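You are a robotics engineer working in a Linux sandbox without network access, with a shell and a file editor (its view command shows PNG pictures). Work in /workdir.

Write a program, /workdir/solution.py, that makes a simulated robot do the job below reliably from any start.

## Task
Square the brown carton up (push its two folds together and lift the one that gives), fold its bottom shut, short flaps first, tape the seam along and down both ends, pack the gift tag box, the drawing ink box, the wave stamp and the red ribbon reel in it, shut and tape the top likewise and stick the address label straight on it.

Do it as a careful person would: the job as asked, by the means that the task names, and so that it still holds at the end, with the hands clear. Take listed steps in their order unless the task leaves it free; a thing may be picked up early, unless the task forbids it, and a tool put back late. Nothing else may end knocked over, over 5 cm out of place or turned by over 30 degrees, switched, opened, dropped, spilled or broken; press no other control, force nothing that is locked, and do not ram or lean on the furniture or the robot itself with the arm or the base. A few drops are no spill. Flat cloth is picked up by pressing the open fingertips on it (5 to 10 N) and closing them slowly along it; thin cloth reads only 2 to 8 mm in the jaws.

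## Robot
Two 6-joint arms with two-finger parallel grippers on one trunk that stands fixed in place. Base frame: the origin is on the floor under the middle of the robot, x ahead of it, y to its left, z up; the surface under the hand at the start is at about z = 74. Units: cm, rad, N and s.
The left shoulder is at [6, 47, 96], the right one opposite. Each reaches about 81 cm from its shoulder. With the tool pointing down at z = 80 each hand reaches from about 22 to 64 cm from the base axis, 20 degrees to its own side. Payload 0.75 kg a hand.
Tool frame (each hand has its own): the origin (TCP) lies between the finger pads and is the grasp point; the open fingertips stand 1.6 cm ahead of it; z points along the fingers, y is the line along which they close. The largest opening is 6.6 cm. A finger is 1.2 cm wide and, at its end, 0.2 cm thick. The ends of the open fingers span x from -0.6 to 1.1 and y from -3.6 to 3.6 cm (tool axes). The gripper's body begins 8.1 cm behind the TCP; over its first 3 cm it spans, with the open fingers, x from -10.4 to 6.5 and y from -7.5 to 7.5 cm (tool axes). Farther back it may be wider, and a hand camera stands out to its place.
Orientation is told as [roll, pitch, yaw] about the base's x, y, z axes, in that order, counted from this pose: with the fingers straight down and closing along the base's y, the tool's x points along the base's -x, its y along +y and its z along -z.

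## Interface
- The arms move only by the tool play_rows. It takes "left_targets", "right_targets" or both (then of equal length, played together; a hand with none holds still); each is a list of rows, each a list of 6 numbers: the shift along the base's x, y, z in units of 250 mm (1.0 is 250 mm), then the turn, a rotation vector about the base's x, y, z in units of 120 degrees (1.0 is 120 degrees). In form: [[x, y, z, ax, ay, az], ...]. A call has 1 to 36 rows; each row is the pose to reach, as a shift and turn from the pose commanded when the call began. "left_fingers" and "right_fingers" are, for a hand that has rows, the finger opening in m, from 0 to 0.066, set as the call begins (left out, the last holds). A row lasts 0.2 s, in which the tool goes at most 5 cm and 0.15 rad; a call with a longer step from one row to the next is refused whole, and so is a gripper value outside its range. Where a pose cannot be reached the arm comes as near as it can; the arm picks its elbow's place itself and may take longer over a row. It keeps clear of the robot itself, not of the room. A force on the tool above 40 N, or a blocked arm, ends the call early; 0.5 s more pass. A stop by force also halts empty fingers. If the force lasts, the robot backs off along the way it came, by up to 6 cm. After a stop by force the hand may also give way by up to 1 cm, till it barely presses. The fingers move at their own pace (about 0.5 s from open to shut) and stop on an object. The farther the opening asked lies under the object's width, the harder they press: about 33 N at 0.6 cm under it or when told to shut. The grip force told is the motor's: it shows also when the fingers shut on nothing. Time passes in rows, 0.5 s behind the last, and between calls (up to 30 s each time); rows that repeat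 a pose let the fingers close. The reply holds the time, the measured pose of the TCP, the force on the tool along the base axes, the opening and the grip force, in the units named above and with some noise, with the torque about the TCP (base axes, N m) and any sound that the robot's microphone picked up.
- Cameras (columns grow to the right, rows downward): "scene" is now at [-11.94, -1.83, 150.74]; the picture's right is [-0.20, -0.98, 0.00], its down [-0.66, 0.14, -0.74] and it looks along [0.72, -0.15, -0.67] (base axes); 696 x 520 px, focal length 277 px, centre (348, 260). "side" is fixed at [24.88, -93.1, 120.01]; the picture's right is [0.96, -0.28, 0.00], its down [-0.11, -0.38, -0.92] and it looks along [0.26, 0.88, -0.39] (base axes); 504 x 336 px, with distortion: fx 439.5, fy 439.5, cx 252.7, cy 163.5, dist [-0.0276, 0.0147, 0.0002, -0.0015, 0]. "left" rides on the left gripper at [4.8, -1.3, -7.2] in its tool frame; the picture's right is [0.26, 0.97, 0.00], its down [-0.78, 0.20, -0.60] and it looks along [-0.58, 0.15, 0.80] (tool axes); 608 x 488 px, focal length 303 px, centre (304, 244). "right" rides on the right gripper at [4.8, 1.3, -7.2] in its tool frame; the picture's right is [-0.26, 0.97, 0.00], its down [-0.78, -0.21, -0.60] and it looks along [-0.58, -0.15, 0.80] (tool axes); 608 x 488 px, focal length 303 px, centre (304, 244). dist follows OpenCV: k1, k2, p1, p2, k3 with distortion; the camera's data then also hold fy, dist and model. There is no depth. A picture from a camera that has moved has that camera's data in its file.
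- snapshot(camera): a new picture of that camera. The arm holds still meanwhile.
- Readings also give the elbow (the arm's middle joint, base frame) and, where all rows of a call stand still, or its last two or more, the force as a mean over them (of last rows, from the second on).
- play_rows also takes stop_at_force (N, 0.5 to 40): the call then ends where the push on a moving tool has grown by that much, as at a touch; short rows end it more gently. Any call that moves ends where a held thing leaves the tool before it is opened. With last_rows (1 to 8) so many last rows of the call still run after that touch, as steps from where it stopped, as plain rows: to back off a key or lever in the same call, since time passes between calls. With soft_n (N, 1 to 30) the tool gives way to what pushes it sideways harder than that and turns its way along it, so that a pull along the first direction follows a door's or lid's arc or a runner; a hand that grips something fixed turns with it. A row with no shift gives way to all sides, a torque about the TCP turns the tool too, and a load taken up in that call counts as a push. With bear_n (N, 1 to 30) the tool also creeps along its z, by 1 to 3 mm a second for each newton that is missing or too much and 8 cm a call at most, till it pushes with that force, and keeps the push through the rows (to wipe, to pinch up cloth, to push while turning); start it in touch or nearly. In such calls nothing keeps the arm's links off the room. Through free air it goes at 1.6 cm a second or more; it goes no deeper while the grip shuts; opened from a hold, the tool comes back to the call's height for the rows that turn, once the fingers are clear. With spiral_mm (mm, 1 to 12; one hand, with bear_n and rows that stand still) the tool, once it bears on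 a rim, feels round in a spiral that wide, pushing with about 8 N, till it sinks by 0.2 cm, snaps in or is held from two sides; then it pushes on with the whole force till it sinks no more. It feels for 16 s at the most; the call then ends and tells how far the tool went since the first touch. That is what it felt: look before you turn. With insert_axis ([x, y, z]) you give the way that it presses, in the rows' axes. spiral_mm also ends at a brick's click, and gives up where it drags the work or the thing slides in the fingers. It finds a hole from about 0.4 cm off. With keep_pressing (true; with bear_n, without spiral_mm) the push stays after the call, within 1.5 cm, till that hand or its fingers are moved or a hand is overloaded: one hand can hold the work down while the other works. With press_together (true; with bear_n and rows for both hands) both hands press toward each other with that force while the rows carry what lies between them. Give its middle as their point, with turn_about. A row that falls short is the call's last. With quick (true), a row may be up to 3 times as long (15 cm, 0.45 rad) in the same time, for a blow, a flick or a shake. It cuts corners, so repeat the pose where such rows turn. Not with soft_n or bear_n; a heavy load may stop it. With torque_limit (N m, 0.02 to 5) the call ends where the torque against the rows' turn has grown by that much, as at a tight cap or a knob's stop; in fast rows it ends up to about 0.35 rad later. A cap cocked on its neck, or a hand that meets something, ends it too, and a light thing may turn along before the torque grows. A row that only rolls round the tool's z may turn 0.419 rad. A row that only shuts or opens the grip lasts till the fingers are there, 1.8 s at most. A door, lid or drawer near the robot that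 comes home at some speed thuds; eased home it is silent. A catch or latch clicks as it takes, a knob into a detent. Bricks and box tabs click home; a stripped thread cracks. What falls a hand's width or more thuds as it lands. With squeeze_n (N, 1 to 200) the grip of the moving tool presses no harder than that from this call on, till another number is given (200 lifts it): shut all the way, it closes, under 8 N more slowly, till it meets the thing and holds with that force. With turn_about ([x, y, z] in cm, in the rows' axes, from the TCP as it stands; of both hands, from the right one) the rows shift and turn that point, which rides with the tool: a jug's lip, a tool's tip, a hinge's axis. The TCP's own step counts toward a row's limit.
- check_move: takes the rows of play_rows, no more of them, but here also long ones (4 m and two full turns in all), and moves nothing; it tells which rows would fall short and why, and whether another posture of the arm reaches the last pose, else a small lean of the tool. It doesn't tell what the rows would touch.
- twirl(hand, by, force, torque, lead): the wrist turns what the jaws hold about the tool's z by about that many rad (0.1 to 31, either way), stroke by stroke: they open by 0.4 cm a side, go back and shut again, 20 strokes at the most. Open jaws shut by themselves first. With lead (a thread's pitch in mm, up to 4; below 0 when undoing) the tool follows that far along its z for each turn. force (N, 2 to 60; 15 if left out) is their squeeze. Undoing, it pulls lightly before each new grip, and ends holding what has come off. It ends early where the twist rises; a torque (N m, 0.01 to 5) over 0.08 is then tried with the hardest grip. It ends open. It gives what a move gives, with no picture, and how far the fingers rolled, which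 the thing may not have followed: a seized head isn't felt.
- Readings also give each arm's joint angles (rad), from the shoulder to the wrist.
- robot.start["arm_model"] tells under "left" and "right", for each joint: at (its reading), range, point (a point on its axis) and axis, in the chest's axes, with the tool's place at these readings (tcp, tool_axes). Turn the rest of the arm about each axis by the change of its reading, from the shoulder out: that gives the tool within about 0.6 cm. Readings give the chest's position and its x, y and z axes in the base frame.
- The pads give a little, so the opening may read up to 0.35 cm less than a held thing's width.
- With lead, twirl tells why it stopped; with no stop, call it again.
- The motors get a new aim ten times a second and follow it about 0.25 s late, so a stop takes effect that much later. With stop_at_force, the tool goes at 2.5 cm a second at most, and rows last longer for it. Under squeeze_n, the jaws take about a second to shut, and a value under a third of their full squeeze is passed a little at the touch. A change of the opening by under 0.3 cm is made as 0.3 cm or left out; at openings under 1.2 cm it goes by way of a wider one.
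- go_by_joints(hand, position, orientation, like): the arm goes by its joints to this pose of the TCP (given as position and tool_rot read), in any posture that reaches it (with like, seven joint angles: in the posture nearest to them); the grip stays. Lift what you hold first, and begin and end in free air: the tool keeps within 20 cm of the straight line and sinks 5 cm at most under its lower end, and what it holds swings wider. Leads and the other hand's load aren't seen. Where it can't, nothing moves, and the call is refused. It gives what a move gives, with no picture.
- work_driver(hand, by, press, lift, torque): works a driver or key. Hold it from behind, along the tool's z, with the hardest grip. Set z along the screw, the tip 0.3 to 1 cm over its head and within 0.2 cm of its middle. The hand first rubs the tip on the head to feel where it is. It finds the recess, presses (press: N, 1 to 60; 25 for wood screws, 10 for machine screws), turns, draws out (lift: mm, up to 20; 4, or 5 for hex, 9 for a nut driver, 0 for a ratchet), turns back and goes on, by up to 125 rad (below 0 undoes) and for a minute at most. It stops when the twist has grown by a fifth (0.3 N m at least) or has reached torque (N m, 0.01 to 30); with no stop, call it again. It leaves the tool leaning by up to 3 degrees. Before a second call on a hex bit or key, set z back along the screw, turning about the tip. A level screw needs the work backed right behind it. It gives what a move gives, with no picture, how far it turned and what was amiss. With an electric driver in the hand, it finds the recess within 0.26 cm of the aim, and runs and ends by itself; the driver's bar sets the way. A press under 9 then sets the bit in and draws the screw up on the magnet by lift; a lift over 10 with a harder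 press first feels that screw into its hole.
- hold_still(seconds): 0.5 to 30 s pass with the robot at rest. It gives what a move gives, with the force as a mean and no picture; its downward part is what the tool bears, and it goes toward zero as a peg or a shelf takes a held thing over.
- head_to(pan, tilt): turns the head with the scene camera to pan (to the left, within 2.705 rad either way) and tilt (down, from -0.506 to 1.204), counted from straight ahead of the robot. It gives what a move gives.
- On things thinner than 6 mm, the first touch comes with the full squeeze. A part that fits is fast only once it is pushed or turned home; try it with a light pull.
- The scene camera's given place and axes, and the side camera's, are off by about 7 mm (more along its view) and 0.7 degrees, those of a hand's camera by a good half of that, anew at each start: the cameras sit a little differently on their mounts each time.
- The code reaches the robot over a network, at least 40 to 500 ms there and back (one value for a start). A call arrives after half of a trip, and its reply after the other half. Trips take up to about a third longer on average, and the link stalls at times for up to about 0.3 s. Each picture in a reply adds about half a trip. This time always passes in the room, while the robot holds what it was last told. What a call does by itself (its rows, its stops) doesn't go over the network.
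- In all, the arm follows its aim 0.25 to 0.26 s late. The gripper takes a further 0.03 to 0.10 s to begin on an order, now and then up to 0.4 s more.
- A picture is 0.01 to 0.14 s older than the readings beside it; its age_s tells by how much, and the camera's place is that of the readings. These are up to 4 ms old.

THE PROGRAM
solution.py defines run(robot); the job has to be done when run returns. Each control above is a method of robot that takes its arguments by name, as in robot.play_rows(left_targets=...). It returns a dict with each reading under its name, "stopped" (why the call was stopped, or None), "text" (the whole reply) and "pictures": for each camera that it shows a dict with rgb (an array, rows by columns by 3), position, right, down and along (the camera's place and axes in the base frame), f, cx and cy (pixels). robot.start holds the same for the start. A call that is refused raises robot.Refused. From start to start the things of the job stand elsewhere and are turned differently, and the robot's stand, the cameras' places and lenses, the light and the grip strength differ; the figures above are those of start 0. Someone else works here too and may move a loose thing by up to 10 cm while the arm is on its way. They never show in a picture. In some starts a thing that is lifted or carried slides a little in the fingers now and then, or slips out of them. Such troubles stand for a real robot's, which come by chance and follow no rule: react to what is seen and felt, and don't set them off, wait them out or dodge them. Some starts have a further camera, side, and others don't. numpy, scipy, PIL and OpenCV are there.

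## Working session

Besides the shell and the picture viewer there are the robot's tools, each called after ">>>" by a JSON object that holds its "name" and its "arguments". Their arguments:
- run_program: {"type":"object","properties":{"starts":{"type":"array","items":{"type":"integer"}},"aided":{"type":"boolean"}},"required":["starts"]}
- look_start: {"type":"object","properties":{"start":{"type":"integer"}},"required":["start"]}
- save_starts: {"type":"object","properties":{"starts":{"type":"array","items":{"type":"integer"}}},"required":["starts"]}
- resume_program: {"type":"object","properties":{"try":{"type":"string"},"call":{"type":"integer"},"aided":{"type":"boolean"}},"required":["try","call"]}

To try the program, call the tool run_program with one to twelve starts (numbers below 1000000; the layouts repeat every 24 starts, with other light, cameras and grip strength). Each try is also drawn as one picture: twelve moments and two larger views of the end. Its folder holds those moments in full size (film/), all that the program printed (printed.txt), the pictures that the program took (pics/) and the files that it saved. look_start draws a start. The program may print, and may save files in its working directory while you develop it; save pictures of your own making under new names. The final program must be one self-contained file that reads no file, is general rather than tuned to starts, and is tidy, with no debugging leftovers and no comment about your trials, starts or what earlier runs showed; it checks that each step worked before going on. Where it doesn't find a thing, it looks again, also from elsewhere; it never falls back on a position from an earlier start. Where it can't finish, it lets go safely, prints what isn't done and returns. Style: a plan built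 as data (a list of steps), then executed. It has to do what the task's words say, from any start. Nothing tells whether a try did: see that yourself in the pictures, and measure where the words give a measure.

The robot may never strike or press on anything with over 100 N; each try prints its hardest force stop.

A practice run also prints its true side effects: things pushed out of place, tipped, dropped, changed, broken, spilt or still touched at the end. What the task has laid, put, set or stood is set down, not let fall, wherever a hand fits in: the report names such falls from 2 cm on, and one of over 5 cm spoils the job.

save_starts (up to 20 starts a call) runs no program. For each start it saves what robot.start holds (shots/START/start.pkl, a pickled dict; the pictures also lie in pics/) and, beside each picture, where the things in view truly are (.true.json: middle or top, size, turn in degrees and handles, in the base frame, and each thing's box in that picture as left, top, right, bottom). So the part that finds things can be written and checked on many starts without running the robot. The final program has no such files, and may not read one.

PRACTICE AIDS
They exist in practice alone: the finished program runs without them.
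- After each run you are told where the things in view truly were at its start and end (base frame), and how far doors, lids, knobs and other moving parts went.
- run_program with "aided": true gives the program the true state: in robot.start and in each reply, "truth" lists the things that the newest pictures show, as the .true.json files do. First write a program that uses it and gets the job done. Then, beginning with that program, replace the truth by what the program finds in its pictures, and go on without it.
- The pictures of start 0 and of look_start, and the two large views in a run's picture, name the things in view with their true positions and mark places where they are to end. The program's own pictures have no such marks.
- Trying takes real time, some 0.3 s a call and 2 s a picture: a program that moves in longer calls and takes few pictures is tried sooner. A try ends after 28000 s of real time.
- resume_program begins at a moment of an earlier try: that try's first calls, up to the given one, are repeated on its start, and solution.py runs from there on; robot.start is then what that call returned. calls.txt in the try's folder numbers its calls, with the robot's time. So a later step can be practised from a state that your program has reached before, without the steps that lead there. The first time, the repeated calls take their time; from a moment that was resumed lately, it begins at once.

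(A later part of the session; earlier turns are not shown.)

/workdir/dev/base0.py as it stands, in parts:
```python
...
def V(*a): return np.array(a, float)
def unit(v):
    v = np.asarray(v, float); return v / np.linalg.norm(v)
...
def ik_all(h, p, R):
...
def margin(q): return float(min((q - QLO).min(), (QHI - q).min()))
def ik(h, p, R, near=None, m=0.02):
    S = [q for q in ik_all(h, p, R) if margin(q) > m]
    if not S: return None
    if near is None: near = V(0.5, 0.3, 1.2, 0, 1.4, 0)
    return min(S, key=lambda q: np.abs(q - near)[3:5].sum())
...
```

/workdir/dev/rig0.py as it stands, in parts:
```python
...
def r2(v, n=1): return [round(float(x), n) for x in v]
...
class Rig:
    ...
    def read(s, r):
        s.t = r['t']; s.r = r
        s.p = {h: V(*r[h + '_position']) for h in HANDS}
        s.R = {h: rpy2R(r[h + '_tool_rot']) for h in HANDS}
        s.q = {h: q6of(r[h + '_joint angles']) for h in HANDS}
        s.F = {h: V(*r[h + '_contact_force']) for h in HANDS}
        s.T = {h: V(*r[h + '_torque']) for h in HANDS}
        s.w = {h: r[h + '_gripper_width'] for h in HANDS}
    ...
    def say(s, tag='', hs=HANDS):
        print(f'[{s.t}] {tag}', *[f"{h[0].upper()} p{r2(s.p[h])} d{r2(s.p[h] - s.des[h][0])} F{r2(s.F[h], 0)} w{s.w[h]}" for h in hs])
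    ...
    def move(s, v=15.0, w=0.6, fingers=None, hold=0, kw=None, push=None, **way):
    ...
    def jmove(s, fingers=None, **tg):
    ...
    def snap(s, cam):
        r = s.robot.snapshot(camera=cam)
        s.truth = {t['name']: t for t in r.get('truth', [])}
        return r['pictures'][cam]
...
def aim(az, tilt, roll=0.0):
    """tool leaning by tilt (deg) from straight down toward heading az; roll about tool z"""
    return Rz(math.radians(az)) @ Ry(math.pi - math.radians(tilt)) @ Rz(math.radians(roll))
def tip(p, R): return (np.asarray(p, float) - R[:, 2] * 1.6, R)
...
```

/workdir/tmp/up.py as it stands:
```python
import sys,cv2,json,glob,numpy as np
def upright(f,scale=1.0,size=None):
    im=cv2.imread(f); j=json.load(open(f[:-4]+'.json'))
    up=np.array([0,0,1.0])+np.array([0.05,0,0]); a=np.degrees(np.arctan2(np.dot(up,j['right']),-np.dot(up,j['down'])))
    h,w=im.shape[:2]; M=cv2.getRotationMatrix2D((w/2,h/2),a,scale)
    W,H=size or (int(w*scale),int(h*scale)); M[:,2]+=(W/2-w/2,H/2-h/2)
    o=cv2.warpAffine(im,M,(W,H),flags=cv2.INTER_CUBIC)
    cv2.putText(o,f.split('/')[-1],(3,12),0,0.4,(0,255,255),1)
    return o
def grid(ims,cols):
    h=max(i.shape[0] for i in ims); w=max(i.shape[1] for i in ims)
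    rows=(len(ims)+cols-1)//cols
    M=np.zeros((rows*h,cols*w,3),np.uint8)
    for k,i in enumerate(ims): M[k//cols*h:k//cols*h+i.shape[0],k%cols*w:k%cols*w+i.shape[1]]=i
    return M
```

```bash
cd /workdir; cat dev/rig0.py; cat b.sh; cat tmp/v.py; tail -n 80 solution.py
```

```text
import glob, json
HANDS = ('left', 'right')
np.set_printoptions(precision=2, suppress=True, linewidth=170)
def r2(v, n=1): return [round(float(x), n) for x in v]
FRIC = V(1.5, 10, 7, 3, 3, 4) / 1000
KQ = V(86, 270, 225, 35, 75, 20)
def sag(h, q, J):
    p, R, e, w = fk(h, q, True); d = Rz(SG[h] * q[0])[:, 0]
    a, b, c = np.dot(e - SH[h], d) / 30, np.dot(w - e, d) / 30, np.dot(p - w, d) / 20
    return V(0, 12 * a + 11 * b + 3 * c, 6 * b + 3 * c, -J[2, 3] * 0.55, -J[2, 4] * 0.25, 0) / 1000
class Rig:
    def __init__(s, robot):
        s.robot = robot; s.log = []; s.mem = {}
        s.r = robot.start
        s.read(robot.start)
        s.cmd = {h: (s.p[h].copy(), s.R[h].copy()) for h in HANDS}
        s.des = dict(s.cmd); s.lag = {h: np.zeros(6) for h in HANDS}; s.push = {h: np.zeros(3) for h in HANDS}
        if robot.start['t'] > 0:
            for f in sorted(glob.glob('/workdir/runs/*/states.pkl'), reverse=True):
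                try: L = pickle.load(open(f, 'rb'))
                except Exception: continue
                hit = [e for e in L if abs(e['t'] - s.t) < 0.06 and all(np.linalg.norm(e['p'][h] - s.p[h]) < 0.15 for h in HANDS)]
                if hit:
                    s.cmd = hit[-1]['cmd']; s.des = hit[-1]['des']; s.lag = hit[-1]['lag']; s.push = hit[-1]['push']; s.mem = hit[-1]['mem']; print('resumed from', f, s.t); break
            else: print('NO STATE')
    def read(s, r):
        s.t = r['t']; s.r = r
        s.p = {h: V(*r[h + '_position']) for h in HANDS}
        s.R = {h: rpy2R(r[h + '_tool_rot']) for h in HANDS}
        s.q = {h: q6of(r[h + '_joint angles']) for h in HANDS}
        s.F = {h: V(*r[h + '_contact_force']) for h in HANDS}
        s.T = {h: V(*r[h + '_torque']) for h in HANDS}
        s.w = {h: r[h + '_gripper_width'] for h in HANDS}
    def note(s, tag=''):
        s.log.append(pickle.loads(pickle.dumps(dict(t=s.t, tag=tag, p=s.p, R=s.R, q=s.q, F=s.F, T=s.T, w=s.w, cmd=s.cmd, des=s.des, lag=s.lag, push=s.push, mem=s.mem, stopped=s.r['stopped']))))
        pickle.dump(s.log, open('states.pkl', 'wb'))
    def say(s, tag='', hs=HANDS):
        print(f'[{s.t}] {tag}', *[f"{h[0].upper()} p{r2(s.p[h])} d{r2(s.p[h] - s.des[h][0])} F{r2(s.F[h], 0)} w{s.w[h]}" for h in hs])
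    def aim_for(s, h, L, f0, f1):
        out = []; q0 = ik(h, *s.des[h], near=s.q[h], m=-0.2)
        if q0 is None: q0 = s.q[h]
        lag = s.lag[h]
        for i, (p, R) in enumerate(L):
            q = ik(h, p, R, near=q0, m=-0.2)
            if q is None: out.append(((p, R), lag)); continue
            lag = np.clip(lag + (q - q0) / 0.012, -1, 1); q0 = q
            f = f0 + (f1 - f0) * min(1, (i + 1) / min(len(L), 4))
            J = jac(h, q)
            out.append((fk(h, q + FRIC * lag - sag(h, q, J) + J[:3].T @ f / 100 / KQ), lag))
        return out
    def rows(s, P, fingers=None, push=None, **kw):
        n = max(len(v) for v in P.values())
        C = {h: s.aim_for(h, L + [L[-1]] * (n - len(L)), s.push[h], V(*(push or {}).get(h, s.push[h]))) for h, L in P.items()}
        for h in P:
            s.push[h] = V(*(push or {}).get(h, s.push[h]))
            P[h] = P[h] + [P[h][-1]] * (n - len(P[h]))
        i = 0
        while i < n:
            prev = {h: C[h][i - 1][0] if i else s.cmd[h] for h in P}
            if any(np.linalg.norm(C[h][i][0][0] - prev[h][0]) > 4.95 or np.linalg.norm(logR(C[h][i][0][1] @ prev[h][1].T)) > 0.148 for h in P):
                for h in P:
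                    (p, R), lag = C[h][i]
                    C[h].insert(i, (((p + prev[h][0]) / 2, rv(logR(R @ prev[h][1].T) / 2) @ prev[h][1]), lag)); P[h].insert(i, P[h][i])
                n += 1
            else: i += 1
        for i in range(0, n, 36):
            a = dict(kw)
            for h in P:
                p0, Q0 = s.cmd[h]
                a[h + '_targets'] = [[float(x) for x in (*((p - p0) / 25), *(logR(R @ Q0.T) / (2 * math.pi / 3)))] for (p, R), _ in C[h][i:i + 36]]
                if fingers and h in fingers: a[h + '_fingers'] = fingers[h] / 100
            r = s.robot.play_rows(**a)
            s.read(r)
            odd = {k: v for k, v in r.items() if k not in s.robot.start and k not in ('truth', 'pictures') and 'allow a turn' not in k and 'stop' not in k and 'mean force' not in k}
            if odd: print('  !', str(odd)[:400])
            k = min(n, i + 36) - 1
            for h in P:
                s.cmd[h], s.lag[h] = C[h][k]; s.des[h] = P[h][k]
                if r['stopped'] or any(k in kw for k in ('bear_n', 'soft_n')) or any(h + ' hand out of reach' in k for k in r):
                    s.cmd[h] = s.des[h] = (s.p[h].copy(), s.R[h].copy()); s.push[h] = np.zeros(3)
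            s.note('rows')
            if r['stopped']:
                print('  stopped:', r['stopped'][:90]); return False
        return True
    def move(s, v=15.0, w=0.6, fingers=None, hold=0, kw=None, push=None, **way):
        way = {h: ([x] if isinstance(x, tuple) else x) for h, x in way.items()}
        P = {h: [] for h in way}; cur = {h: s.des[h] for h in way}
        for k in range(max(len(x) for x in way.values())):
            tg = {}
            for h, x in way.items():
                p, R = x[min(k, len(x) - 1)]
                tg[h] = (cur[h][0] if p is None else np.asarray(p, float), cur[h][1] if R is None else R)
            n = max(1, *[math.ceil(max(np.linalg.norm(tg[h][0] - cur[h][0]) / (v * .2), np.linalg.norm(logR(tg[h][1] @ cur[h][1].T)) / (w * .2)) - 1e-6) for h in way])
            for h in way:
                d = logR(tg[h][1] @ cur[h][1].T)
                P[h] += [(cur[h][0] + (tg[h][0] - cur[h][0]) * i / n, rv(d * i / n) @ cur[h][1]) for i in range(1, n + 1)]
            cur = tg
        for h in way: P[h] += [P[h][-1]] * hold
        return s.rows(P, fingers, push, **(kw or {}))
    def shift(s, h, d, **kw): return s.move(**{h: (s.des[h][0] + V(*d), None)}, **kw)
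    def grip(s, h, wd, n=4, **kw): return s.rows({h: [s.des[h]] * n}, {h: wd}, **kw)
    def jmove(s, fingers=None, **tg):
        P = {}
        for h, (p, R, *near) in tg.items():
            q0 = ik(h, *s.des[h], near=s.q[h], m=-0.1)
            if q0 is None: q0 = s.q[h]
            q1 = ik(h, np.asarray(p, float), R, near=near[0] if near else q0)
            if q1 is None: raise RuntimeError(f'no ik {h} {p}')
            n = 2
            while True:
                L = [fk(h, q0 + (q1 - q0) * i / n) for i in range(n + 1)]
                L[0] = s.des[h]
                if all(np.linalg.norm(a[0] - b[0]) < 4.5 and np.linalg.norm(logR(a[1] @ b[1].T)) < 0.14 for a, b in zip(L, L[1:])) and np.abs(q1 - q0).max() / n < 0.2 or n > 100: break
                n += 1
            P[h] = L[1:]
        return s.rows(P, fingers)
    def snap(s, cam):
        r = s.robot.snapshot(camera=cam)
        s.truth = {t['name']: t for t in r.get('truth', [])}
        return r['pictures'][cam]
    def tell(s, tag='', cams=('side',), names=()):
        th = {}
        for c in cams:
            s.snap(c); th.update(s.truth)
        s.truth = th
        s.say(tag)
        o = []
        for n, t in sorted(th.items()):
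            if 'now' in t: o.append(''.join(x[0] for x in n.split()[2:]) + f"={t['now']:.0f}")
            elif n == 'brown carton' or any(k in n for k in names): o.append(f"{n} {t.get('centre')} y{t['yaw']} t{t.get('tilt')}")
        print('     ', ' '.join(o))
def aim(az, tilt, roll=0.0):
    """tool leaning by tilt (deg) from straight down toward heading az; roll about tool z"""
    return Rz(math.radians(az)) @ Ry(math.pi - math.radians(tilt)) @ Rz(math.radians(roll))
def tip(p, R): return (np.asarray(p, float) - R[:, 2] * 1.6, R)
def gbj(g, h, p, R, near=None):
    q = ik(h, np.asarray(p, float), R, near=near)
    r = g.robot.go_by_joints(hand=h, position=list(map(float, p)), orientation=list(map(float, R2rpy(R))), like=q7of(q))
    g.read(r); g.cmd[h] = (np.asarray(p, float), R); g.des[h] = (g.p[h].copy(), g.R[h].copy()); g.note('gbj')
def home(g):
    for h in HANDS: gbj(g, h, g.p[h] + V(0, 0, 1), g.R[h], near=g.q[h])
def creep(g, h, z):
    """come down from above until the read height is z"""
    for i in range(8):
        e = g.p[h][2] - z
        if e < 0.04: return
        g.shift(h, (0, 0, -max(0.06, e * 0.8)), v=2)
#!/bin/bash
cat dev/base0.py dev/rig0.py dev/$1.py > solution.py
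import sys,glob
exec(open('/workdir/tmp/up.py').read())
# usage: v.py run cam cols scale [crop x0,y0,x1,y1|-] [first] [last] [step]
run=sorted(glob.glob('/workdir/runs/*'))[-1] if sys.argv[1]=='l' else glob.glob('/workdir/runs/%03d_*'%int(sys.argv[1]))[0]
fs=sorted(f for c in sys.argv[2].split(',') for f in glob.glob(f'{run}/pics/*_{c}.png'))
fs=[f for f in fs if not f.split('/')[-1].startswith('000')]
if len(sys.argv)>6: fs=eval('fs['+sys.argv[6]+']') if ':' in sys.argv[6] else [fs[int(i)] for i in sys.argv[6].split(',')]
sc=float(sys.argv[4]); ims=[]
for f in fs:
    im=cv2.imread(f)
    if 'left' in f.split('/')[-1] or 'right' in f.split('/')[-1]: im=cv2.rotate(im,cv2.ROTATE_180)
    if len(sys.argv)>5 and sys.argv[5]!='-':
        c=list(map(int,sys.argv[5].split(','))); im=im[c[1]:c[3],c[0]:c[2]]
    im=cv2.resize(im,None,fx=sc,fy=sc,interpolation=cv2.INTER_CUBIC if sc>1 else cv2.INTER_AREA)
    im=(255*(im/255.)**0.75).astype(np.uint8)
    cv2.putText(im,f.split('/')[-1][:-4],(3,12),0,0.4,(0,255,255),1); ims.append(im)
M=grid(ims,int(sys.argv[3])); cv2.imwrite('/workdir/tmp/m.png',M); print(run,len(ims),M.shape)
                d = logR(tg[h][1] @ cur[h][1].T)
                P[h] += [(cur[h][0] + (tg[h][0] - cur[h][0]) * i / n, rv(d * i / n) @ cur[h][1]) for i in range(1, n + 1)]
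            cur = tg
        for h in way: P[h] += [P[h][-1]] * hold
        return s.rows(P, fingers, push, **(kw or {}))
    def shift(s, h, d, **kw): return s.move(**{h: (s.des[h][0] + V(*d), None)}, **kw)
    def grip(s, h, wd, n=4, **kw): return s.rows({h: [s.des[h]] * n}, {h: wd}, **kw)
    def jmove(s, fingers=None, **tg):
        P = {}
        for h, (p, R, *near) in tg.items():
            q0 = ik(h, *s.des[h], near=s.q[h], m=-0.1)
            if q0 is None: q0 = s.q[h]
            q1 = ik(h, np.asarray(p, float), R, near=near[0] if near else q0)
            if q1 is None: raise RuntimeError(f'no ik {h} {p}')
            n = 2
            while True:
                L = [fk(h, q0 + (q1 - q0) * i / n) for i in range(n + 1)]
                L[0] = s.des[h]
                if all(np.linalg.norm(a[0] - b[0]) < 4.5 and np.linalg.norm(logR(a[1] @ b[1].T)) < 0.14 for a, b in zip(L, L[1:])) and np.abs(q1 - q0).max() / n < 0.2 or n > 100: break
                n += 1
            P[h] = L[1:]
        return s.rows(P, fingers)
    def snap(s, cam):
        r = s.robot.snapshot(camera=cam)
        s.truth = {t['name']: t for t in r.get('truth', [])}
        return r['pictures'][cam]
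    def tell(s, tag='', cams=('side',), names=()):
        th = {}
        for c in cams:
            s.snap(c); th.update(s.truth)
        s.truth = th
        s.say(tag)
        o = []
        for n, t in sorted(th.items()):
            if 'now' in t: o.append(''.join(x[0] for x in n.split()[2:]) + f"={t['now']:.0f}")
            elif n == 'brown carton' or any(k in n for k in names): o.append(f"{n} {t.get('centre')} y{t['yaw']} t{t.get('tilt')}")
        print('     ', ' '.join(o))
def aim(az, tilt, roll=0.0):
    """tool leaning by tilt (deg) from straight down toward heading az; roll about tool z"""
    return Rz(math.radians(az)) @ Ry(math.pi - math.radians(tilt)) @ Rz(math.radians(roll))
def tip(p, R): return (np.asarray(p, float) - R[:, 2] * 1.6, R)
def gbj(g, h, p, R, near=None):
    q = ik(h, np.asarray(p, float), R, near=near)
    r = g.robot.go_by_joints(hand=h, position=list(map(float, p)), orientation=list(map(float, R2rpy(R))), like=q7of(q))
    g.read(r); g.cmd[h] = (np.asarray(p, float), R); g.des[h] = (g.p[h].copy(), g.R[h].copy()); g.note('gbj')
def home(g):
    for h in HANDS: gbj(g, h, g.p[h] + V(0, 0, 1), g.R[h], near=g.q[h])
def creep(g, h, z):
    """come down from above until the read height is z"""
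    for i in range(8):
        e = g.p[h][2] - z
        if e < 0.04: return
        g.shift(h, (0, 0, -max(0.06, e * 0.8)), v=2)
def run(robot):
    g=Rig(robot)
    def ang():
        g.snap('scene'); t=g.truth
        return [t[k]['now'] for k in ('brown carton left wall',) if k in t], [t[k].get('tilt') for k in ('brown carton',) if k in t]
    def where():
        g.snap('scene'); t=g.truth['brown carton back wall']; u=unit(V(*t['centre'])*V(1,1,0)-V(*t['pivot'])*V(1,1,0))
        C=V(*t['pivot']); return C,C+34*u,u
    C,A,u=where(); az=math.degrees(math.atan2(u[1],u[0]))
    RL=aim(az+180,33,90); RR=aim(az,33,-90)
    Z=V(0,0,1)
    pl=tip(A+u*1.0,RL)[0]; pr=tip(C-u*1.5,RR)[0]; pl[2]=pr[2]=77
    g.jmove(left=(pl+6*Z,RL),right=(pr+6*Z,RR),fingers={'left':0,'right':0})
    g.move(left=(pl,None),right=(pr,None),v=5)
    g.move(left=(pl-1.4*Z,None),right=(pr-1.4*Z,None),v=2,push={'left':-3*Z,'right':-3*Z},hold=3); g.say('table')
    zl,zr=g.p['left'][2],g.p['right'][2]; pl[2]=zl; pr[2]=zr
    for dl,dr in ((0,1.05),(0,.9),(.25,1.05),(.25,.9),(.25,.75)):
        g.move(left=(pl+Z,None),right=(pr+2*Z,None),v=4,push={'left':0*Z,'right':0*Z})
        g.move(left=(pl+Z*(dl+.2),None),right=(pr+Z*(dr+.3),None),v=3)
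        creep(g,'left',zl+dl); creep(g,'right',zr+dr)
        g.move(right=(g.des['right'][0]+u*1.5,None),left=(g.des['left'][0]-u*.8,None),v=3); g.say('in')
        g.move(left=g.des['left'],right=g.des['right'],hold=4,push={'left':-u*2,'right':u*2}); 
        g.move(left=g.des['left'],right=g.des['right'],hold=8,push={'left':-u*14,'right':u*14}); a=ang(); g.say(f'{dl} {dr} {a}'); g.snap('left'); g.snap('right')
        g.shift('right',(0,0,1),v=2); a=ang(); print(a)
        if a[0][0]>4: return
        g.shift('right',(0,0,-1),v=2,push={'left':0*Z,'right':0*Z})
        C,A,u=where(); pl=tip(A+u*.8,RL)[0]; pr=tip(C-u*1.5,RR)[0]; pl[2]=zl; pr[2]=zr
```

View /workdir/start0/pics/000_scene.png

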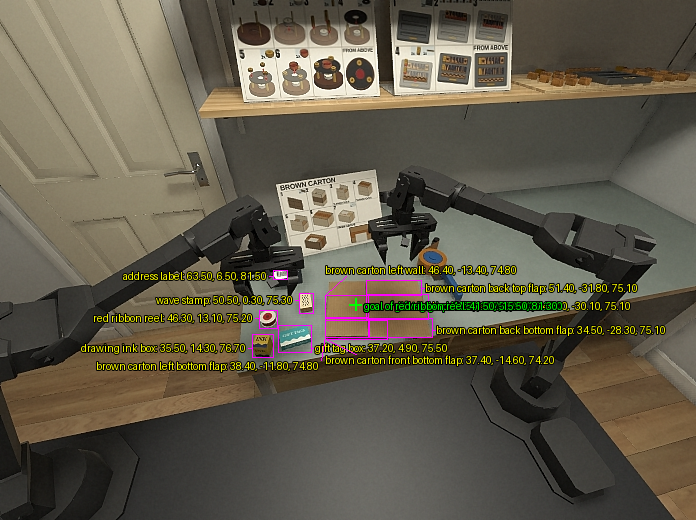

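```bash
cd /workdir; ls runs/012_start3/pics | head -50; cat runs/012_start3/printed.txt | tail -n 30; python3 tmp/v.py 12 left,right 4 0.9 150,100,450,330 0:8
```

```text
037_scene.json
037_scene.png
053_scene.json
053_scene.png
054_left.json
054_left.png
055_right.json
055_right.png
057_scene.json
057_scene.png
059_scene.json
059_scene.png
070_scene.json
070_scene.png
071_left.json
071_left.png
072_right.json
072_right.png
074_scene.json
074_scene.png
076_scene.json
076_scene.png
090_scene.json
090_scene.png
091_left.json
091_left.png
092_right.json
092_right.png
094_scene.json
094_scene.png
096_scene.json
096_scene.png
109_scene.json
109_scene.png
110_left.json
110_left.png
111_right.json
111_right.png
113_scene.json
113_scene.png
115_scene.json
115_scene.png
126_scene.json
126_scene.png
127_left.json
127_left.png
128_right.json
128_right.png
130_scene.json
130_scene.png
resumed from /workdir/runs/010_start3/states.pkl 37.4
[46.0] table L p[39.1, -2.0, 75.7] d[-0.2, 0.3, 0.1] F[-6.0, 8.0, 11.0] w0.0 R p[54.5, -37.4, 75.7] d[0.0, 0.0, 0.1] F[-1.0, -0.0, 4.0] w0.0
[52.3] in L p[39.7, -3.0, 75.7] d[0.1, 0.1, 0.3] F[-4.0, 4.0, 2.0] w0.0 R p[53.6, -36.2, 75.8] d[-0.4, -0.3, -0.6] F[7.0, -1.0, -4.0] w0.0
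[56.2] 0 1.05 ([2.0], [0]) L p[40.0, -3.1, 75.7] d[0.4, -0.0, 0.3] F[-9.0, 18.0, 2.0] w0.0 R p[53.7, -36.2, 76.0] d[-0.2, -0.2, -0.4] F[10.0, -14.0, -2.0] w0.0
([2.0], [2])
[65.1] in L p[39.6, -4.2, 75.7] d[0.1, 0.0, 0.6] F[-7.0, 10.0, 8.0] w0.0 R p[54.2, -37.0, 75.7] d[-0.2, -0.4, -0.7] F[8.0, -0.0, -3.0] w0.0
[69.0] 0 0.9 ([2.0], [1]) L p[40.1, -4.4, 75.7] d[0.6, -0.1, 0.6] F[-8.0, 18.0, 4.0] w0.0 R p[54.2, -37.4, 76.2] d[-0.3, -0.7, -0.2] F[7.0, -15.0, -2.0] w0.0
([2.0], [3])
[80.3] in L p[40.1, -5.2, 75.8] d[-0.0, -0.0, 0.3] F[-5.0, 6.0, 2.0] w0.0 R p[54.8, -38.0, 75.9] d[-0.2, -0.4, -0.6] F[9.0, -1.0, -4.0] w0.0
[84.3] 0.25 1.05 ([2.0], [0]) L p[40.6, -5.2, 75.8] d[0.5, -0.0, 0.3] F[-8.0, 18.0, 2.0] w0.0 R p[54.8, -38.1, 76.2] d[-0.3, -0.5, -0.3] F[8.0, -14.0, 0.0] w0.0
([2.0], [2])
[94.3] in L p[40.9, -5.8, 75.8] d[-0.0, 0.1, 0.2] F[-5.0, 6.0, 2.0] w0.0 R p[55.6, -38.6, 75.8] d[-0.2, -0.3, -0.5] F[9.0, -2.0, -5.0] w0.0
[98.2] 0.25 0.9 ([2.0], [0]) L p[41.5, -5.7, 75.9] d[0.6, 0.1, 0.3] F[-7.0, 18.0, 1.0] w0.0 R p[55.5, -38.8, 76.0] d[-0.3, -0.5, -0.2] F[8.0, -14.0, -2.0] w0.0
([2.0], [2])
[107.9] in L p[40.9, -6.9, 75.7] d[0.0, -0.0, 0.2] F[-4.0, 7.0, 2.0] w0.0 R p[56.5, -39.3, 75.8] d[-0.2, -0.4, -0.4] F[8.0, -1.0, -3.0] w0.0
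[112.0] 0.25 0.75 ([2.0], [0]) L p[41.9, -6.6, 75.9] d[1.0, 0.3, 0.3] F[-9.0, 19.0, 1.0] w0.0 R p[56.4, -39.3, 76.0] d[-0.3, -0.4, -0.2] F[12.0, -14.0, -4.0] w0.0
([2.0], [2])
/workdir/runs/012_start3 8 (414, 1080, 3)
```

View /workdir/tmp/m.png

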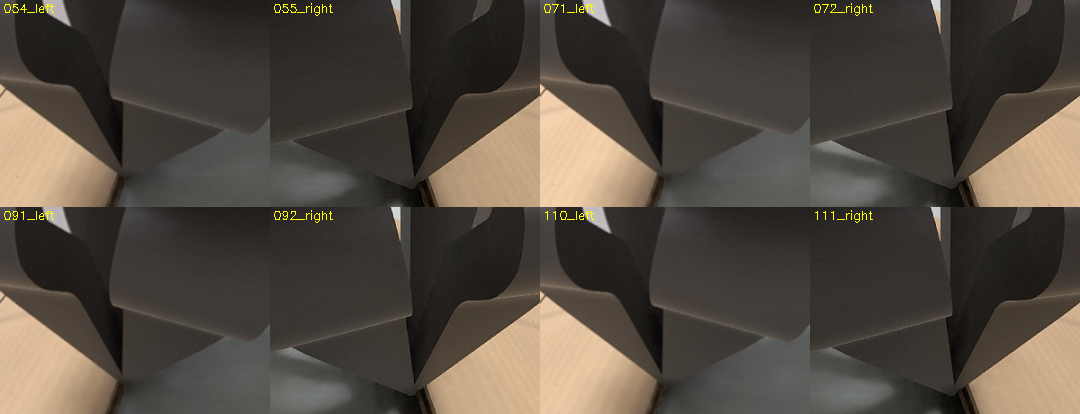

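```bash
cd /workdir; python3 - <<'E'
import json
t=json.load(open('shots/3/pics/'+sorted(__import__('os').listdir('shots/3/pics'))[-1])) if False else None
import glob
f=glob.glob('shots/3/pics/*scene.true.json')[0]
for x in json.load(open(f)) if isinstance(json.load(open(f)),list) else json.load(open(f)).get('things'):
    print(x)
E
```

```text
{'name': 'brown carton', 'centre': [44.0, -13.2, 74.2], 'size': [20.0, 10.1, 0.4], 'yaw': -66.0, 'tilt': 0, 'foot_top_z': [74.0, 74.3]}
{'name': 'gift tag box', 'centre': [34.9, 10.6, 75.5], 'size': [9.0, 5.2, 3.0], 'yaw': -77.0, 'tilt': 0, 'foot_top_z': [74.0, 77.0], 'box': [245, 274, 286, 307]}
{'name': 'brown carton inside', 'top': [39.9, -15.0, 81.3], 'size': [18.8, 12.8], 'yaw': -66.0}
{'name': 'drawing ink box', 'centre': [36.0, 21.9, 76.7], 'size': [4.2, 4.2, 5.5], 'yaw': 27.0, 'tilt': 0, 'foot_top_z': [74.0, 79.5], 'box': [205, 276, 234, 306]}
{'name': 'wave stamp', 'centre': [53.1, 9.3, 75.3], 'size': [6.4, 4.0, 2.7], 'yaw': -143.0, 'tilt': 0, 'foot_top_z': [74.0, 76.7], 'box': [254, 225, 280, 249]}
{'name': 'red ribbon reel', 'centre': [55.3, 19.8, 75.2], 'size': [5.2, 5.2, 2.4], 'yaw': -104.0, 'tilt': 0, 'foot_top_z': [74.0, 76.4], 'box': [220, 228, 241, 247]}
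{'name': 'address label', 'centre': [64.1, 14.3, 81.5], 'size': [7.6, 11.4, 0.0], 'yaw': -85.0, 'tilt': 0, 'foot_top_z': [81.4, 81.6], 'box': [232, 185, 254, 214]}
{'name': 'brown carton left bottom flap', 'centre': [35.2, -13.8, 74.8], 'handles': [[33.6, -16.9, 74.9]], 'moves': 'turns', 'axis': [0.4, -0.91, 0.03], 'pivot': [38.5, -12.4, 74.8], 'now': 0.0, 'shut_open': [90.0, 0.0], 'box': [330, 256, 386, 298]}
{'name': 'brown carton left wall', 'centre': [42.8, -10.5, 74.8], 'moves': 'turns', 'axis': [-0.92, -0.4, 0.0], 'pivot': [45.6, -16.9, 74.9], 'now': 2.0, 'shut_open': [90.0, 0.0], 'box': [311, 234, 371, 280]}
{'name': 'brown carton front bottom flap', 'centre': [36.1, -16.7, 74.2], 'handles': [[32.3, -14.8, 74.2]], 'moves': 'turns', 'axis': [-0.4, 0.92, 0.0], 'pivot': [39.3, -15.3, 74.2], 'now': 0.0, 'shut_open': [90.0, 0.0], 'box': [331, 257, 404, 300]}
{'name': 'brown carton left top flap', 'centre': [50.3, -7.1, 74.8], 'handles': [[52.8, -6.0, 74.8]], 'moves': 'turns', 'axis': [-0.4, 0.91, -0.03], 'pivot': [47.0, -8.6, 74.8], 'now': 0.0, 'shut_open': [90.0, 0.0], 'box': [299, 220, 351, 256]}
{'name': 'brown carton front top flap', 'centre': [51.9, -9.7, 74.2], 'handles': [[54.4, -8.6, 74.2]], 'moves': 'turns', 'axis': [0.4, -0.92, 0.0], 'pivot': [48.6, -11.2, 74.2], 'now': 0.0, 'shut_open': [90.0, 0.0], 'box': [299, 220, 351, 256]}
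{'name': 'brown carton back bottom flap', 'centre': [41.7, -29.5, 75.1], 'handles': [[40.5, -33.6, 75.1]], 'moves': 'turns', 'axis': [0.4, -0.92, 0.0], 'pivot': [45.0, -28.1, 75.1], 'now': 0.0, 'shut_open': [90.0, 0.0], 'box': [373, 226, 441, 273]}
{'name': 'brown carton back wall', 'centre': [49.6, -26.0, 75.1], 'moves': 'turns', 'axis': [-0.92, -0.4, 0.0], 'pivot': [53.6, -35.2, 74.9], 'now': 178.0, 'shut_open': [90.0, 0.0], 'box': [351, 206, 425, 256]}
{'name': 'brown carton back top flap', 'centre': [57.5, -22.6, 75.1], 'handles': [[60.0, -21.5, 75.1]], 'moves': 'turns', 'axis': [-0.4, 0.92, 0.0], 'pivot': [54.3, -24.0, 75.1], 'now': 0.0, 'shut_open': [90.0, 0.0], 'box': [338, 194, 402, 233]}
{'name': 'blue tape gun', 'centre': [54.5, -46.7, 76.9], 'size': [30.7, 12.5, 5.8], 'yaw': 22.0, 'tilt': 0, 'foot_top_z': [74.0, 79.8], 'handles': [[46.5, -51.9, 76.9]], 'box': [421, 165, 495, 238]}
```

```bash
cd /workdir; cat > dev/e1.py <<'E'
def run(robot):
    g=Rig(robot)
    def ang():
        g.snap('scene'); t=g.truth
        return [t[k]['now'] for k in ('brown carton left wall',) if k in t], [t[k].get('tilt') for k in ('brown carton',) if k in t]
    def where():
        g.snap('scene'); t=g.truth['brown carton back wall']; u=unit(V(*t['centre'])*V(1,1,0)-V(*t['pivot'])*V(1,1,0))
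        C=V(*t['pivot']); return C,C+34*u,u
    C,A,u=where(); az=math.degrees(math.atan2(u[1],u[0]))
    RL=aim(az+180,40,90); RR=aim(az,32,-90)
    Z=V(0,0,1); first=True
    for w in (1.3,1.6,1.9,1.0,2.2):
        pl=tip(A+u*1.2,RL)[0]; pr=tip(C-u*(1.5+w/2),RR)[0]; pl[2]=pr[2]=77.3
        if first: g.jmove(left=(pl+6*Z,RL),right=(pr+6*Z,RR),fingers={'left':0,'right':w})
        first=False
        g.move(left=(pl,None),right=(pr,None),v=5,fingers={'left':0,'right':w},push={'left':0*Z,'right':0*Z})
        pl[2]=75.5; pr[2]=75.6+w*.26
        g.move(left=(pl,None),right=(pr,None),v=2,push={'left':-1*Z,'right':-2*Z},hold=1); g.say('table')
        g.move(left=(pl-u*1.2,None),right=(pr+u*1.6,None),v=2,push={'left':-u*3,'right':u*3-Z},hold=1)
        g.move(left=g.des['left'],right=g.des['right'],hold=8,push={'left':-u*17,'right':u*17}); a=ang(); g.say(f'{w} {a}'); g.snap('right'); g.snap('side')
        g.move(left=g.des['left'],right=(g.des['right'][0]+Z*1.2,None),v=2,hold=2); a=ang(); g.say(f'   {a}',['right'])
        if a[0][0]>4: return
        g.move(left=g.des['left'],right=(g.des['right'][0]-Z*1.2,None),v=2,push={'left':0*Z,'right':0*Z})
        C,A,u=where()
E
./b.sh e1
```

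```text
(no output)
```

>>> {"name": "resume_program", "arguments": {"try": "010_start3", "call": 29, "aided": true}}

```text
start 3: the program ran to its end; ended at 89 s after 57 calls; force stops 0; side effects: none; picture: runs/013_start3/film.png
truly, at the start (base frame, cm): brown carton middle [44.0, -13.2, 74.2], turned -66.0 degrees; gift tag box middle [34.9, 10.6, 75.5], turned -77.0 degrees; brown carton inside top [39.9, -15.0, 81.3], turned -66.0 degrees; drawing ink box middle [36.0, 21.9, 76.7], turned 27.0 degrees; wave stamp middle [53.1, 9.3, 75.3], turned -143.0 degrees; red ribbon reel middle [55.3, 19.8, 75.2], turned -104.0 degrees; address label middle [64.1, 14.3, 81.5], turned -85.0 degrees; brown carton left bottom flap middle [35.2, -13.8, 74.8], turned to 0.0 degrees (shut 90.0, open 0.0); brown carton left wall middle [42.8, -10.5, 74.8], turned to 2.0 degrees (shut 90.0, open 0.0); brown carton front bottom flap middle [36.1, -16.7, 74.2], turned to 0.0 degrees (shut 90.0, open 0.0); brown carton left top flap middle [50.3, -7.1, 74.8], turned to 0.0 degrees (shut 90.0, open 0.0); brown carton front top flap middle [51.9, -9.7, 74.2], turned to 0.0 degrees (shut 90.0, open 0.0); brown carton back bottom flap middle [41.7, -29.5, 75.1], turned to 0.0 degrees (shut 90.0, open 0.0); brown carton back wall middle [49.6, -26.0, 75.1], turned to 178.0 degrees (shut 90.0, open 0.0); brown carton back top flap middle [57.5, -22.6, 75.1], turned to 0.0 degrees (shut 90.0, open 0.0); blue tape gun middle [54.5, -46.7, 76.9], turned 22.0 degrees
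truly, at the end (base frame, cm): brown carton middle [39.2, -4.5, 74.2], turned -66.0 degrees; gift tag box middle [35.2, 9.8, 75.5], turned -72.0 degrees; brown carton inside top [35.1, -6.3, 81.3], turned -66.0 degrees; drawing ink box middle [36.0, 21.9, 76.7], turned 27.0 degrees; wave stamp middle [53.1, 9.3, 75.3], turned -143.0 degrees; red ribbon reel middle [55.3, 19.8, 75.2], turned -104.0 degrees; address label middle [64.1, 14.3, 81.5], turned -85.0 degrees; brown carton left wall middle [38.0, -1.7, 74.8], turned to 2.0 degrees (shut 90.0, open 0.0); brown carton left bottom flap middle [30.5, -5.1, 74.8], turned to 0.0 degrees (shut 90.0, open 0.0); brown carton left top flap middle [45.6, 1.6, 74.8], turned to 0.0 degrees (shut 90.0, open 0.0); brown carton front bottom flap middle [31.3, -8.0, 74.2], turned to 0.0 degrees (shut 90.0, open 0.0); brown carton right wall middle [46.1, -20.1, 74.4], turned to 2.0 degrees (shut 90.0, open 0.0); brown carton front top flap middle [47.1, -1.0, 74.2], turned to 0.0 degrees (shut 90.0, open 0.0); brown carton right top flap middle [53.6, -16.7, 74.4], turned to -0.0 degrees (shut 90.0, open 0.0); brown carton right bottom flap middle [38.5, -23.4, 74.4], turned to -0.0 degrees (shut 90.0, open 0.0); brown carton back wall middle [44.9, -17.3, 75.1], turned to 178.0 degrees (shut 90.0, open 0.0)
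truly, parts that move: brown carton left bottom flap turns from 90 (shut) to 0 (open) degrees: 0 at the start, 0 to 0 on the way, 0 at the end; brown carton left wall turns from 90 (shut) to 0 (open) degrees: 2 at the start, 2 to 2 on the way, 2 at the end; brown carton front bottom flap turns from 90 (shut) to 0 (open) degrees: 0 at the start, 0 to 0 on the way, 0 at the end; brown carton left top flap turns from 90 (shut) to 0 (open) degrees: 0 at the start, 0 to 0 on the way, 0 at the end; brown carton front top flap turns from 90 (shut) to 0 (open) degrees: 0 at the start, 0 to 0 on the way, 0 at the end; brown carton back bottom flap turns from 90 (shut) to 0 (open) degrees: 0 at the start, 0 to 0 on the way, 0 at the end; brown carton back wall turns from 90 (shut) to 0 (open) degrees: 178 at the start, 178 to 178 on the way, 178 at the end; brown carton back top flap turns from 90 (shut) to 0 (open) degrees: 0 at the start, 0 to 0 on the way, 0 at the end
 as the arm can': 'row 2 (row 2: joint 6 at its end (1 is at the shoulder); short by 0.9 cm and 0.017 rad)'}
  ! {'left hand out of reach, approached as far as the arm can': 'row 3 (row 3: joint 6 at its end (1 is at the shoulder); short by 0.7 cm and 0.017 rad)'}
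[65.2] table L p[37.4, 1.0, 80.7] d[0.0, 0.0, 0.0] F[2.0, -3.0, -4.0] w0.0 R p[52.4, -32.4, 76.3] d[2.1, -3.0, 0.2] F[3.0, 0.0, -1.0] w1.92
  ! {'left hand out of reach, approached as far as the arm can': 'row 3 (row 3: joint 6 at its end (1 is at the shoulder); short by 0.6 cm and 0.017 rad)'}
[68.7] 1.9 ([2.0], [0]) L p[37.1, -0.4, 83.2] d[-0.5, -1.2, 1.4] F[2.0, 0.0, -3.0] w0.0 R p[49.9, -27.5, 76.6] d[0.3, 0.4, 0.5] F[6.0, 1.0, -4.0] w1.92
[70.5]    ([2.0], [0]) R p[50.0, -27.4, 78.4] d[0.4, 0.6, 1.1] F[5.0, 1.0, -3.0] w1.92
  ! {'left hand out of reach, approached as far as the arm can': 'row 2 (row 2: joint 6 at its end (1 is at the shoulder); short by 1.0 cm and 0.017 rad)'}
  ! {'left hand out of reach, approached as far as the arm can': 'row 3 (row 3: joint 6 at its end (1 is at the shoulder); short by 0.7 cm and 0.017 rad)'}
[73.9] table L p[37.2, 1.3, 82.7] d[0.0, 0.0, 0.0] F[2.0, -4.0, -4.0] w0.0 R p[52.6, -32.4, 77.2] d[2.6, -3.4, 1.3] F[-2.0, -1.0, 3.0] w1.01
  ! {'left hand out of reach, approached as far as the arm can': 'row 3 (row 3: joint 6 at its end (1 is at the shoulder); short by 0.5 cm and 0.017 rad)'}
[77.5] 1.0 ([2.0], [0]) L p[36.8, 0.3, 84.0] d[-0.3, -1.0, 1.2] F[1.0, -1.0, -2.0] w0.0 R p[50.0, -27.8, 76.8] d[0.6, -0.2, 0.9] F[4.0, 1.0, -3.0] w1.01
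[79.2]    ([2.0], [0]) R p[50.0, -27.7, 78.3] d[0.6, -0.1, 1.2] F[4.0, 0.0, -3.0] w1.01
  ! {'left hand out of reach, approached as far as the arm can': 'row 2 (row 2: joint 6 at its end (1 is at the shoulder); short by 1.2 cm and 0.017 rad)'}
  ! {'left hand out of reach, approached as far as the arm can': 'row 3 (row 3: joint 6 at its end (1 is at the shoulder); short by 0.6 cm and 0.017 rad)'}
[82.7] table L p[36.9, 2.0, 82.8] d[0.0, 0.0, 0.0] F[2.0, -3.0, -3.0] w0.0 R p[52.7, -32.9, 77.1] d[2.4, -3.4, 0.9] F[-5.0, -0.0, 2.0] w2.21
  ! {'left hand out of reach, approached as far as the arm can': 'row 3 (row 3: joint 6 at its end (1 is at the shoulder); short by 0.5 cm and 0.017 rad)'}
[86.2] 2.2 ([2.0], [0]) L p[36.6, 1.1, 84.0] d[-0.2, -1.0, 1.4] F[1.0, -2.0, -2.0] w0.0 R p[50.5, -28.2, 77.0] d[0.8, -0.1, 0.9] F[3.0, 1.0, -2.0] w2.21
[88.0]    ([2.0], [0]) R p[50.3, -28.1, 78.1] d[0.7, -0.1, 0.8] F[6.0, 1.0, -3.0] w2.21
```

```bash
cd /workdir; python3 - <<'E'
import re
s=open('dev/rig0.py').read()
s=s.replace("            if q is None: out.append(((p, R), lag)); continue\n","            if q is None or margin(q) < 0 and margin(q) < margin(q0) - 1e-6: raise RuntimeError(f'unreachable {h} {r2(p)} {q}')\n")
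s+='''def best(h, p, Rs):
    sc = [(margin(q) if (q := ik(h, np.asarray(p, float), R)) is not None else -9) for R in Rs]
    return Rs[int(np.argmax(sc))]
'''
open('dev/rig0.py','w').write(s)
s=open('dev/e1.py').read()
s=s.replace("RL=aim(az+180,40,90); RR","RL=best('left',A+V(0,0,2),[aim(az+180,36,90),aim(az+180,36,-90)]); RR")
open('dev/e1.py','w').write(s)
E
./b.sh e1; python3 - <<'E'
exec(open('/workdir/dev/base0.py').read()); exec(open('/workdir/dev/rig0.py').read())
for t in (33,36,40):
  for r in (90,-90): print(t,r,ik_all('left',V(39,-2,76),aim(-66,t,r)))
E
```

```text
33 90 [array([ 0.94,  0.8 ,  1.48,  0.39,  0.31, -2.12]), array([ 0.94,  0.8 ,  1.48, -2.75, -0.31,  1.02])]
33 -90 [array([0.94, 0.8 , 1.48, 0.39, 0.31, 1.02]), array([ 0.94,  0.8 ,  1.48, -2.75, -0.31, -2.12])]
36 90 [array([ 0.94,  0.8 ,  1.53,  0.57,  0.24, -2.3 ]), array([ 0.94,  0.8 ,  1.53, -2.57, -0.24,  0.84])]
36 -90 [array([0.94, 0.8 , 1.53, 0.57, 0.24, 0.84]), array([ 0.94,  0.8 ,  1.53, -2.57, -0.24, -2.3 ])]
40 90 [array([ 0.93,  0.79,  1.58,  1.03,  0.17, -2.77]), array([ 0.93,  0.79,  1.58, -2.11, -0.17,  0.37])]
40 -90 [array([0.93, 0.79, 1.58, 1.03, 0.17, 0.37]), array([ 0.93,  0.79,  1.58, -2.11, -0.17, -2.77])]
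```

```bash
cd /workdir; sed -i 's/RL=best(.left.,A+V(0,0,2),\[aim(az+180,36,90),aim(az+180,36,-90)\])/RL=aim(az+180,31,-90)/' dev/e1.py; grep -n "RL=" dev/e1.py; ./b.sh e1
```

```text
10:    RL=aim(az+180,31,-90); RR=aim(az,32,-90)
```

>>> {"name": "resume_program", "arguments": {"try": "010_start3", "call": 29, "aided": true}}

```text
start 3: the program ran to its end; ended at 52 s after 11 calls; force stops 0; side effects: carton is still touched; carton back is still touched; carton left is still touched; picture: runs/014_start3/film.png
truly, at the start (base frame, cm): brown carton middle [44.0, -13.2, 74.2], turned -66.0 degrees; gift tag box middle [34.9, 10.6, 75.5], turned -77.0 degrees; brown carton inside top [39.9, -15.0, 81.3], turned -66.0 degrees; drawing ink box middle [36.0, 21.9, 76.7], turned 27.0 degrees; wave stamp middle [53.1, 9.3, 75.3], turned -143.0 degrees; red ribbon reel middle [55.3, 19.8, 75.2], turned -104.0 degrees; address label middle [64.1, 14.3, 81.5], turned -85.0 degrees; brown carton left bottom flap middle [35.2, -13.8, 74.8], turned to 0.0 degrees (shut 90.0, open 0.0); brown carton left wall middle [42.8, -10.5, 74.8], turned to 2.0 degrees (shut 90.0, open 0.0); brown carton front bottom flap middle [36.1, -16.7, 74.2], turned to 0.0 degrees (shut 90.0, open 0.0); brown carton left top flap middle [50.3, -7.1, 74.8], turned to 0.0 degrees (shut 90.0, open 0.0); brown carton front top flap middle [51.9, -9.7, 74.2], turned to 0.0 degrees (shut 90.0, open 0.0); brown carton back bottom flap middle [41.7, -29.5, 75.1], turned to 0.0 degrees (shut 90.0, open 0.0); brown carton back wall middle [49.6, -26.0, 75.1], turned to 178.0 degrees (shut 90.0, open 0.0); brown carton back top flap middle [57.5, -22.6, 75.1], turned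 to 0.0 degrees (shut 90.0, open 0.0); blue tape gun middle [54.5, -46.7, 76.9], turned 22.0 degrees
truly, at the end (base frame, cm): brown carton middle [44.2, -13.6, 74.2], turned -67.0 degrees; gift tag box middle [34.9, 10.6, 75.5], turned -77.0 degrees; brown carton inside top [40.1, -15.4, 81.4], turned -67.0 degrees; drawing ink box middle [36.0, 21.9, 76.7], turned 27.0 degrees; wave stamp middle [53.1, 9.3, 75.3], turned -143.0 degrees; red ribbon reel middle [55.3, 19.8, 75.2], turned -104.0 degrees; address label middle [64.1, 14.3, 81.5], turned -85.0 degrees; brown carton left wall middle [43.0, -10.8, 75.3], turned to 5.8 degrees (shut 90.0, open 0.0); brown carton right wall middle [51.0, -29.2, 74.9], turned to 5.8 degrees (shut 90.0, open 0.0); brown carton left bottom flap middle [35.4, -14.1, 75.3], turned to 0.0 degrees (shut 90.0, open 0.0); brown carton back wall middle [49.8, -26.3, 76.0], turned to 174.2 degrees (shut 90.0, open 0.0); brown carton left top flap middle [50.6, -7.5, 75.3], turned to 0.0 degrees (shut 90.0, open 0.0); brown carton right bottom flap middle [43.4, -32.4, 74.9], turned to -0.0 degrees (shut 90.0, open 0.0); brown carton front bottom flap middle [36.3, -17.0, 74.2], turned to 0.0 degrees (shut 90.0, open 0.0); brown carton back bottom flap middle [41.8, -29.8, 76.0], turned to 0.0 degrees (shut 90.0, open 0.0); brown carton front top flap middle [52.1, -10.1, 74.2], turned to 0.0 degrees (shut 90.0, open 0.0)
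truly, parts that move: brown carton left bottom flap turns from 90 (shut) to 0 (open) degrees: 0 at the start, 0 to 0 on the way, 0 at the end; brown carton left wall turns from 90 (shut) to 0 (open) degrees: 2 at the start, 2 to 5.8 on the way, 5.8 at the end; brown carton front bottom flap turns from 90 (shut) to 0 (open) degrees: 0 at the start, 0 to 0 on the way, 0 at the end; brown carton left top flap turns from 90 (shut) to 0 (open) degrees: 0 at the start, 0 to 0 on the way, 0 at the end; brown carton front top flap turns from 90 (shut) to 0 (open) degrees: 0 at the start, 0 to 0 on the way, 0 at the end; brown carton back bottom flap turns from 90 (shut) to 0 (open) degrees: 0 at the start, 0 to 0 on the way, 0 at the end; brown carton back wall turns from 90 (shut) to 0 (open) degrees: 178 at the start, 174.2 to 178 on the way, 174.2 at the end; brown carton back top flap turns from 90 (shut) to 0 (open) degrees: 0 at the start, 0 to 0 on the way, 0 at the end
resumed from /workdir/runs/010_start3/states.pkl 37.4
[45.8] table L p[39.2, -1.8, 75.7] d[-0.1, 0.3, 0.2] F[-6.0, 9.0, 11.0] w0.0 R p[54.6, -37.9, 76.1] d[-0.2, 0.0, 0.2] F[-9.0, -0.0, 6.0] w1.25
[49.7] 1.3 ([2.3], [0]) L p[39.9, -3.6, 76.0] d[0.2, -0.3, 0.5] F[-10.0, 21.0, 2.0] w0.0 R p[54.2, -37.0, 76.3] d[0.1, -0.6, 0.3] F[6.0, -16.0, 0.0] w1.03
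[51.5]    ([5.7], [0]) R p[54.1, -37.1, 77.1] d[-0.0, -0.6, -0.0] F[13.0, -17.0, -2.0] w1.06
```

```bash
cd /workdir; tail -n 4 runs/014_start3/calls.txt; cat > dev/e1.py <<'E'
Z=V(0,0,1)
def run(robot):
    g=Rig(robot)
    def ang():
        g.snap('scene'); t=g.truth
        return [t[k]['now'] for k in ('brown carton left wall','brown carton right wall') if k in t][:1], [(t[k]['centre'],t[k].get('tilt')) for k in ('brown carton',) if k in t]
    u=V(math.cos(math.radians(113)),math.sin(math.radians(113)),0)
    p0=g.p['right'].copy(); th0=math.radians(5.8)
    def at(th,r=14):
        th=math.radians(th); return p0+r*(-u*math.cos(th)+Z*math.sin(th))-14*(-u*math.cos(th0)+Z*math.sin(th0))
    pl=g.p['left'].copy()
    for ths,f in (((10,15),8),((20,25,30),4),((35,40,45),2),((50,55,60),1)):
        g.move(right=[(at(t),None) for t in ths],left=(pl,None),v=3,push={'left':-u*f,'right':u*f}); g.say(f'{ths[-1]} {ang()}'); g.snap('side')
    for ths in ((55,50),(45,40),(35,30),(25,20),(15,10)):
        g.move(right=[(at(t,14.5),None) for t in ths],left=(pl,None),v=3,push={'left':-u*0,'right':u*0}); g.say(f'{ths[-1]} {ang()}'); g.snap('side')
    for i in range(3):
        robot.hold_still(seconds=5); print(ang())
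E
./b.sh e1
```

```text
37 49.8 s snapshot
38 49.9 s snapshot
39 51.5 s play_rows
40 51.6 s snapshot
```

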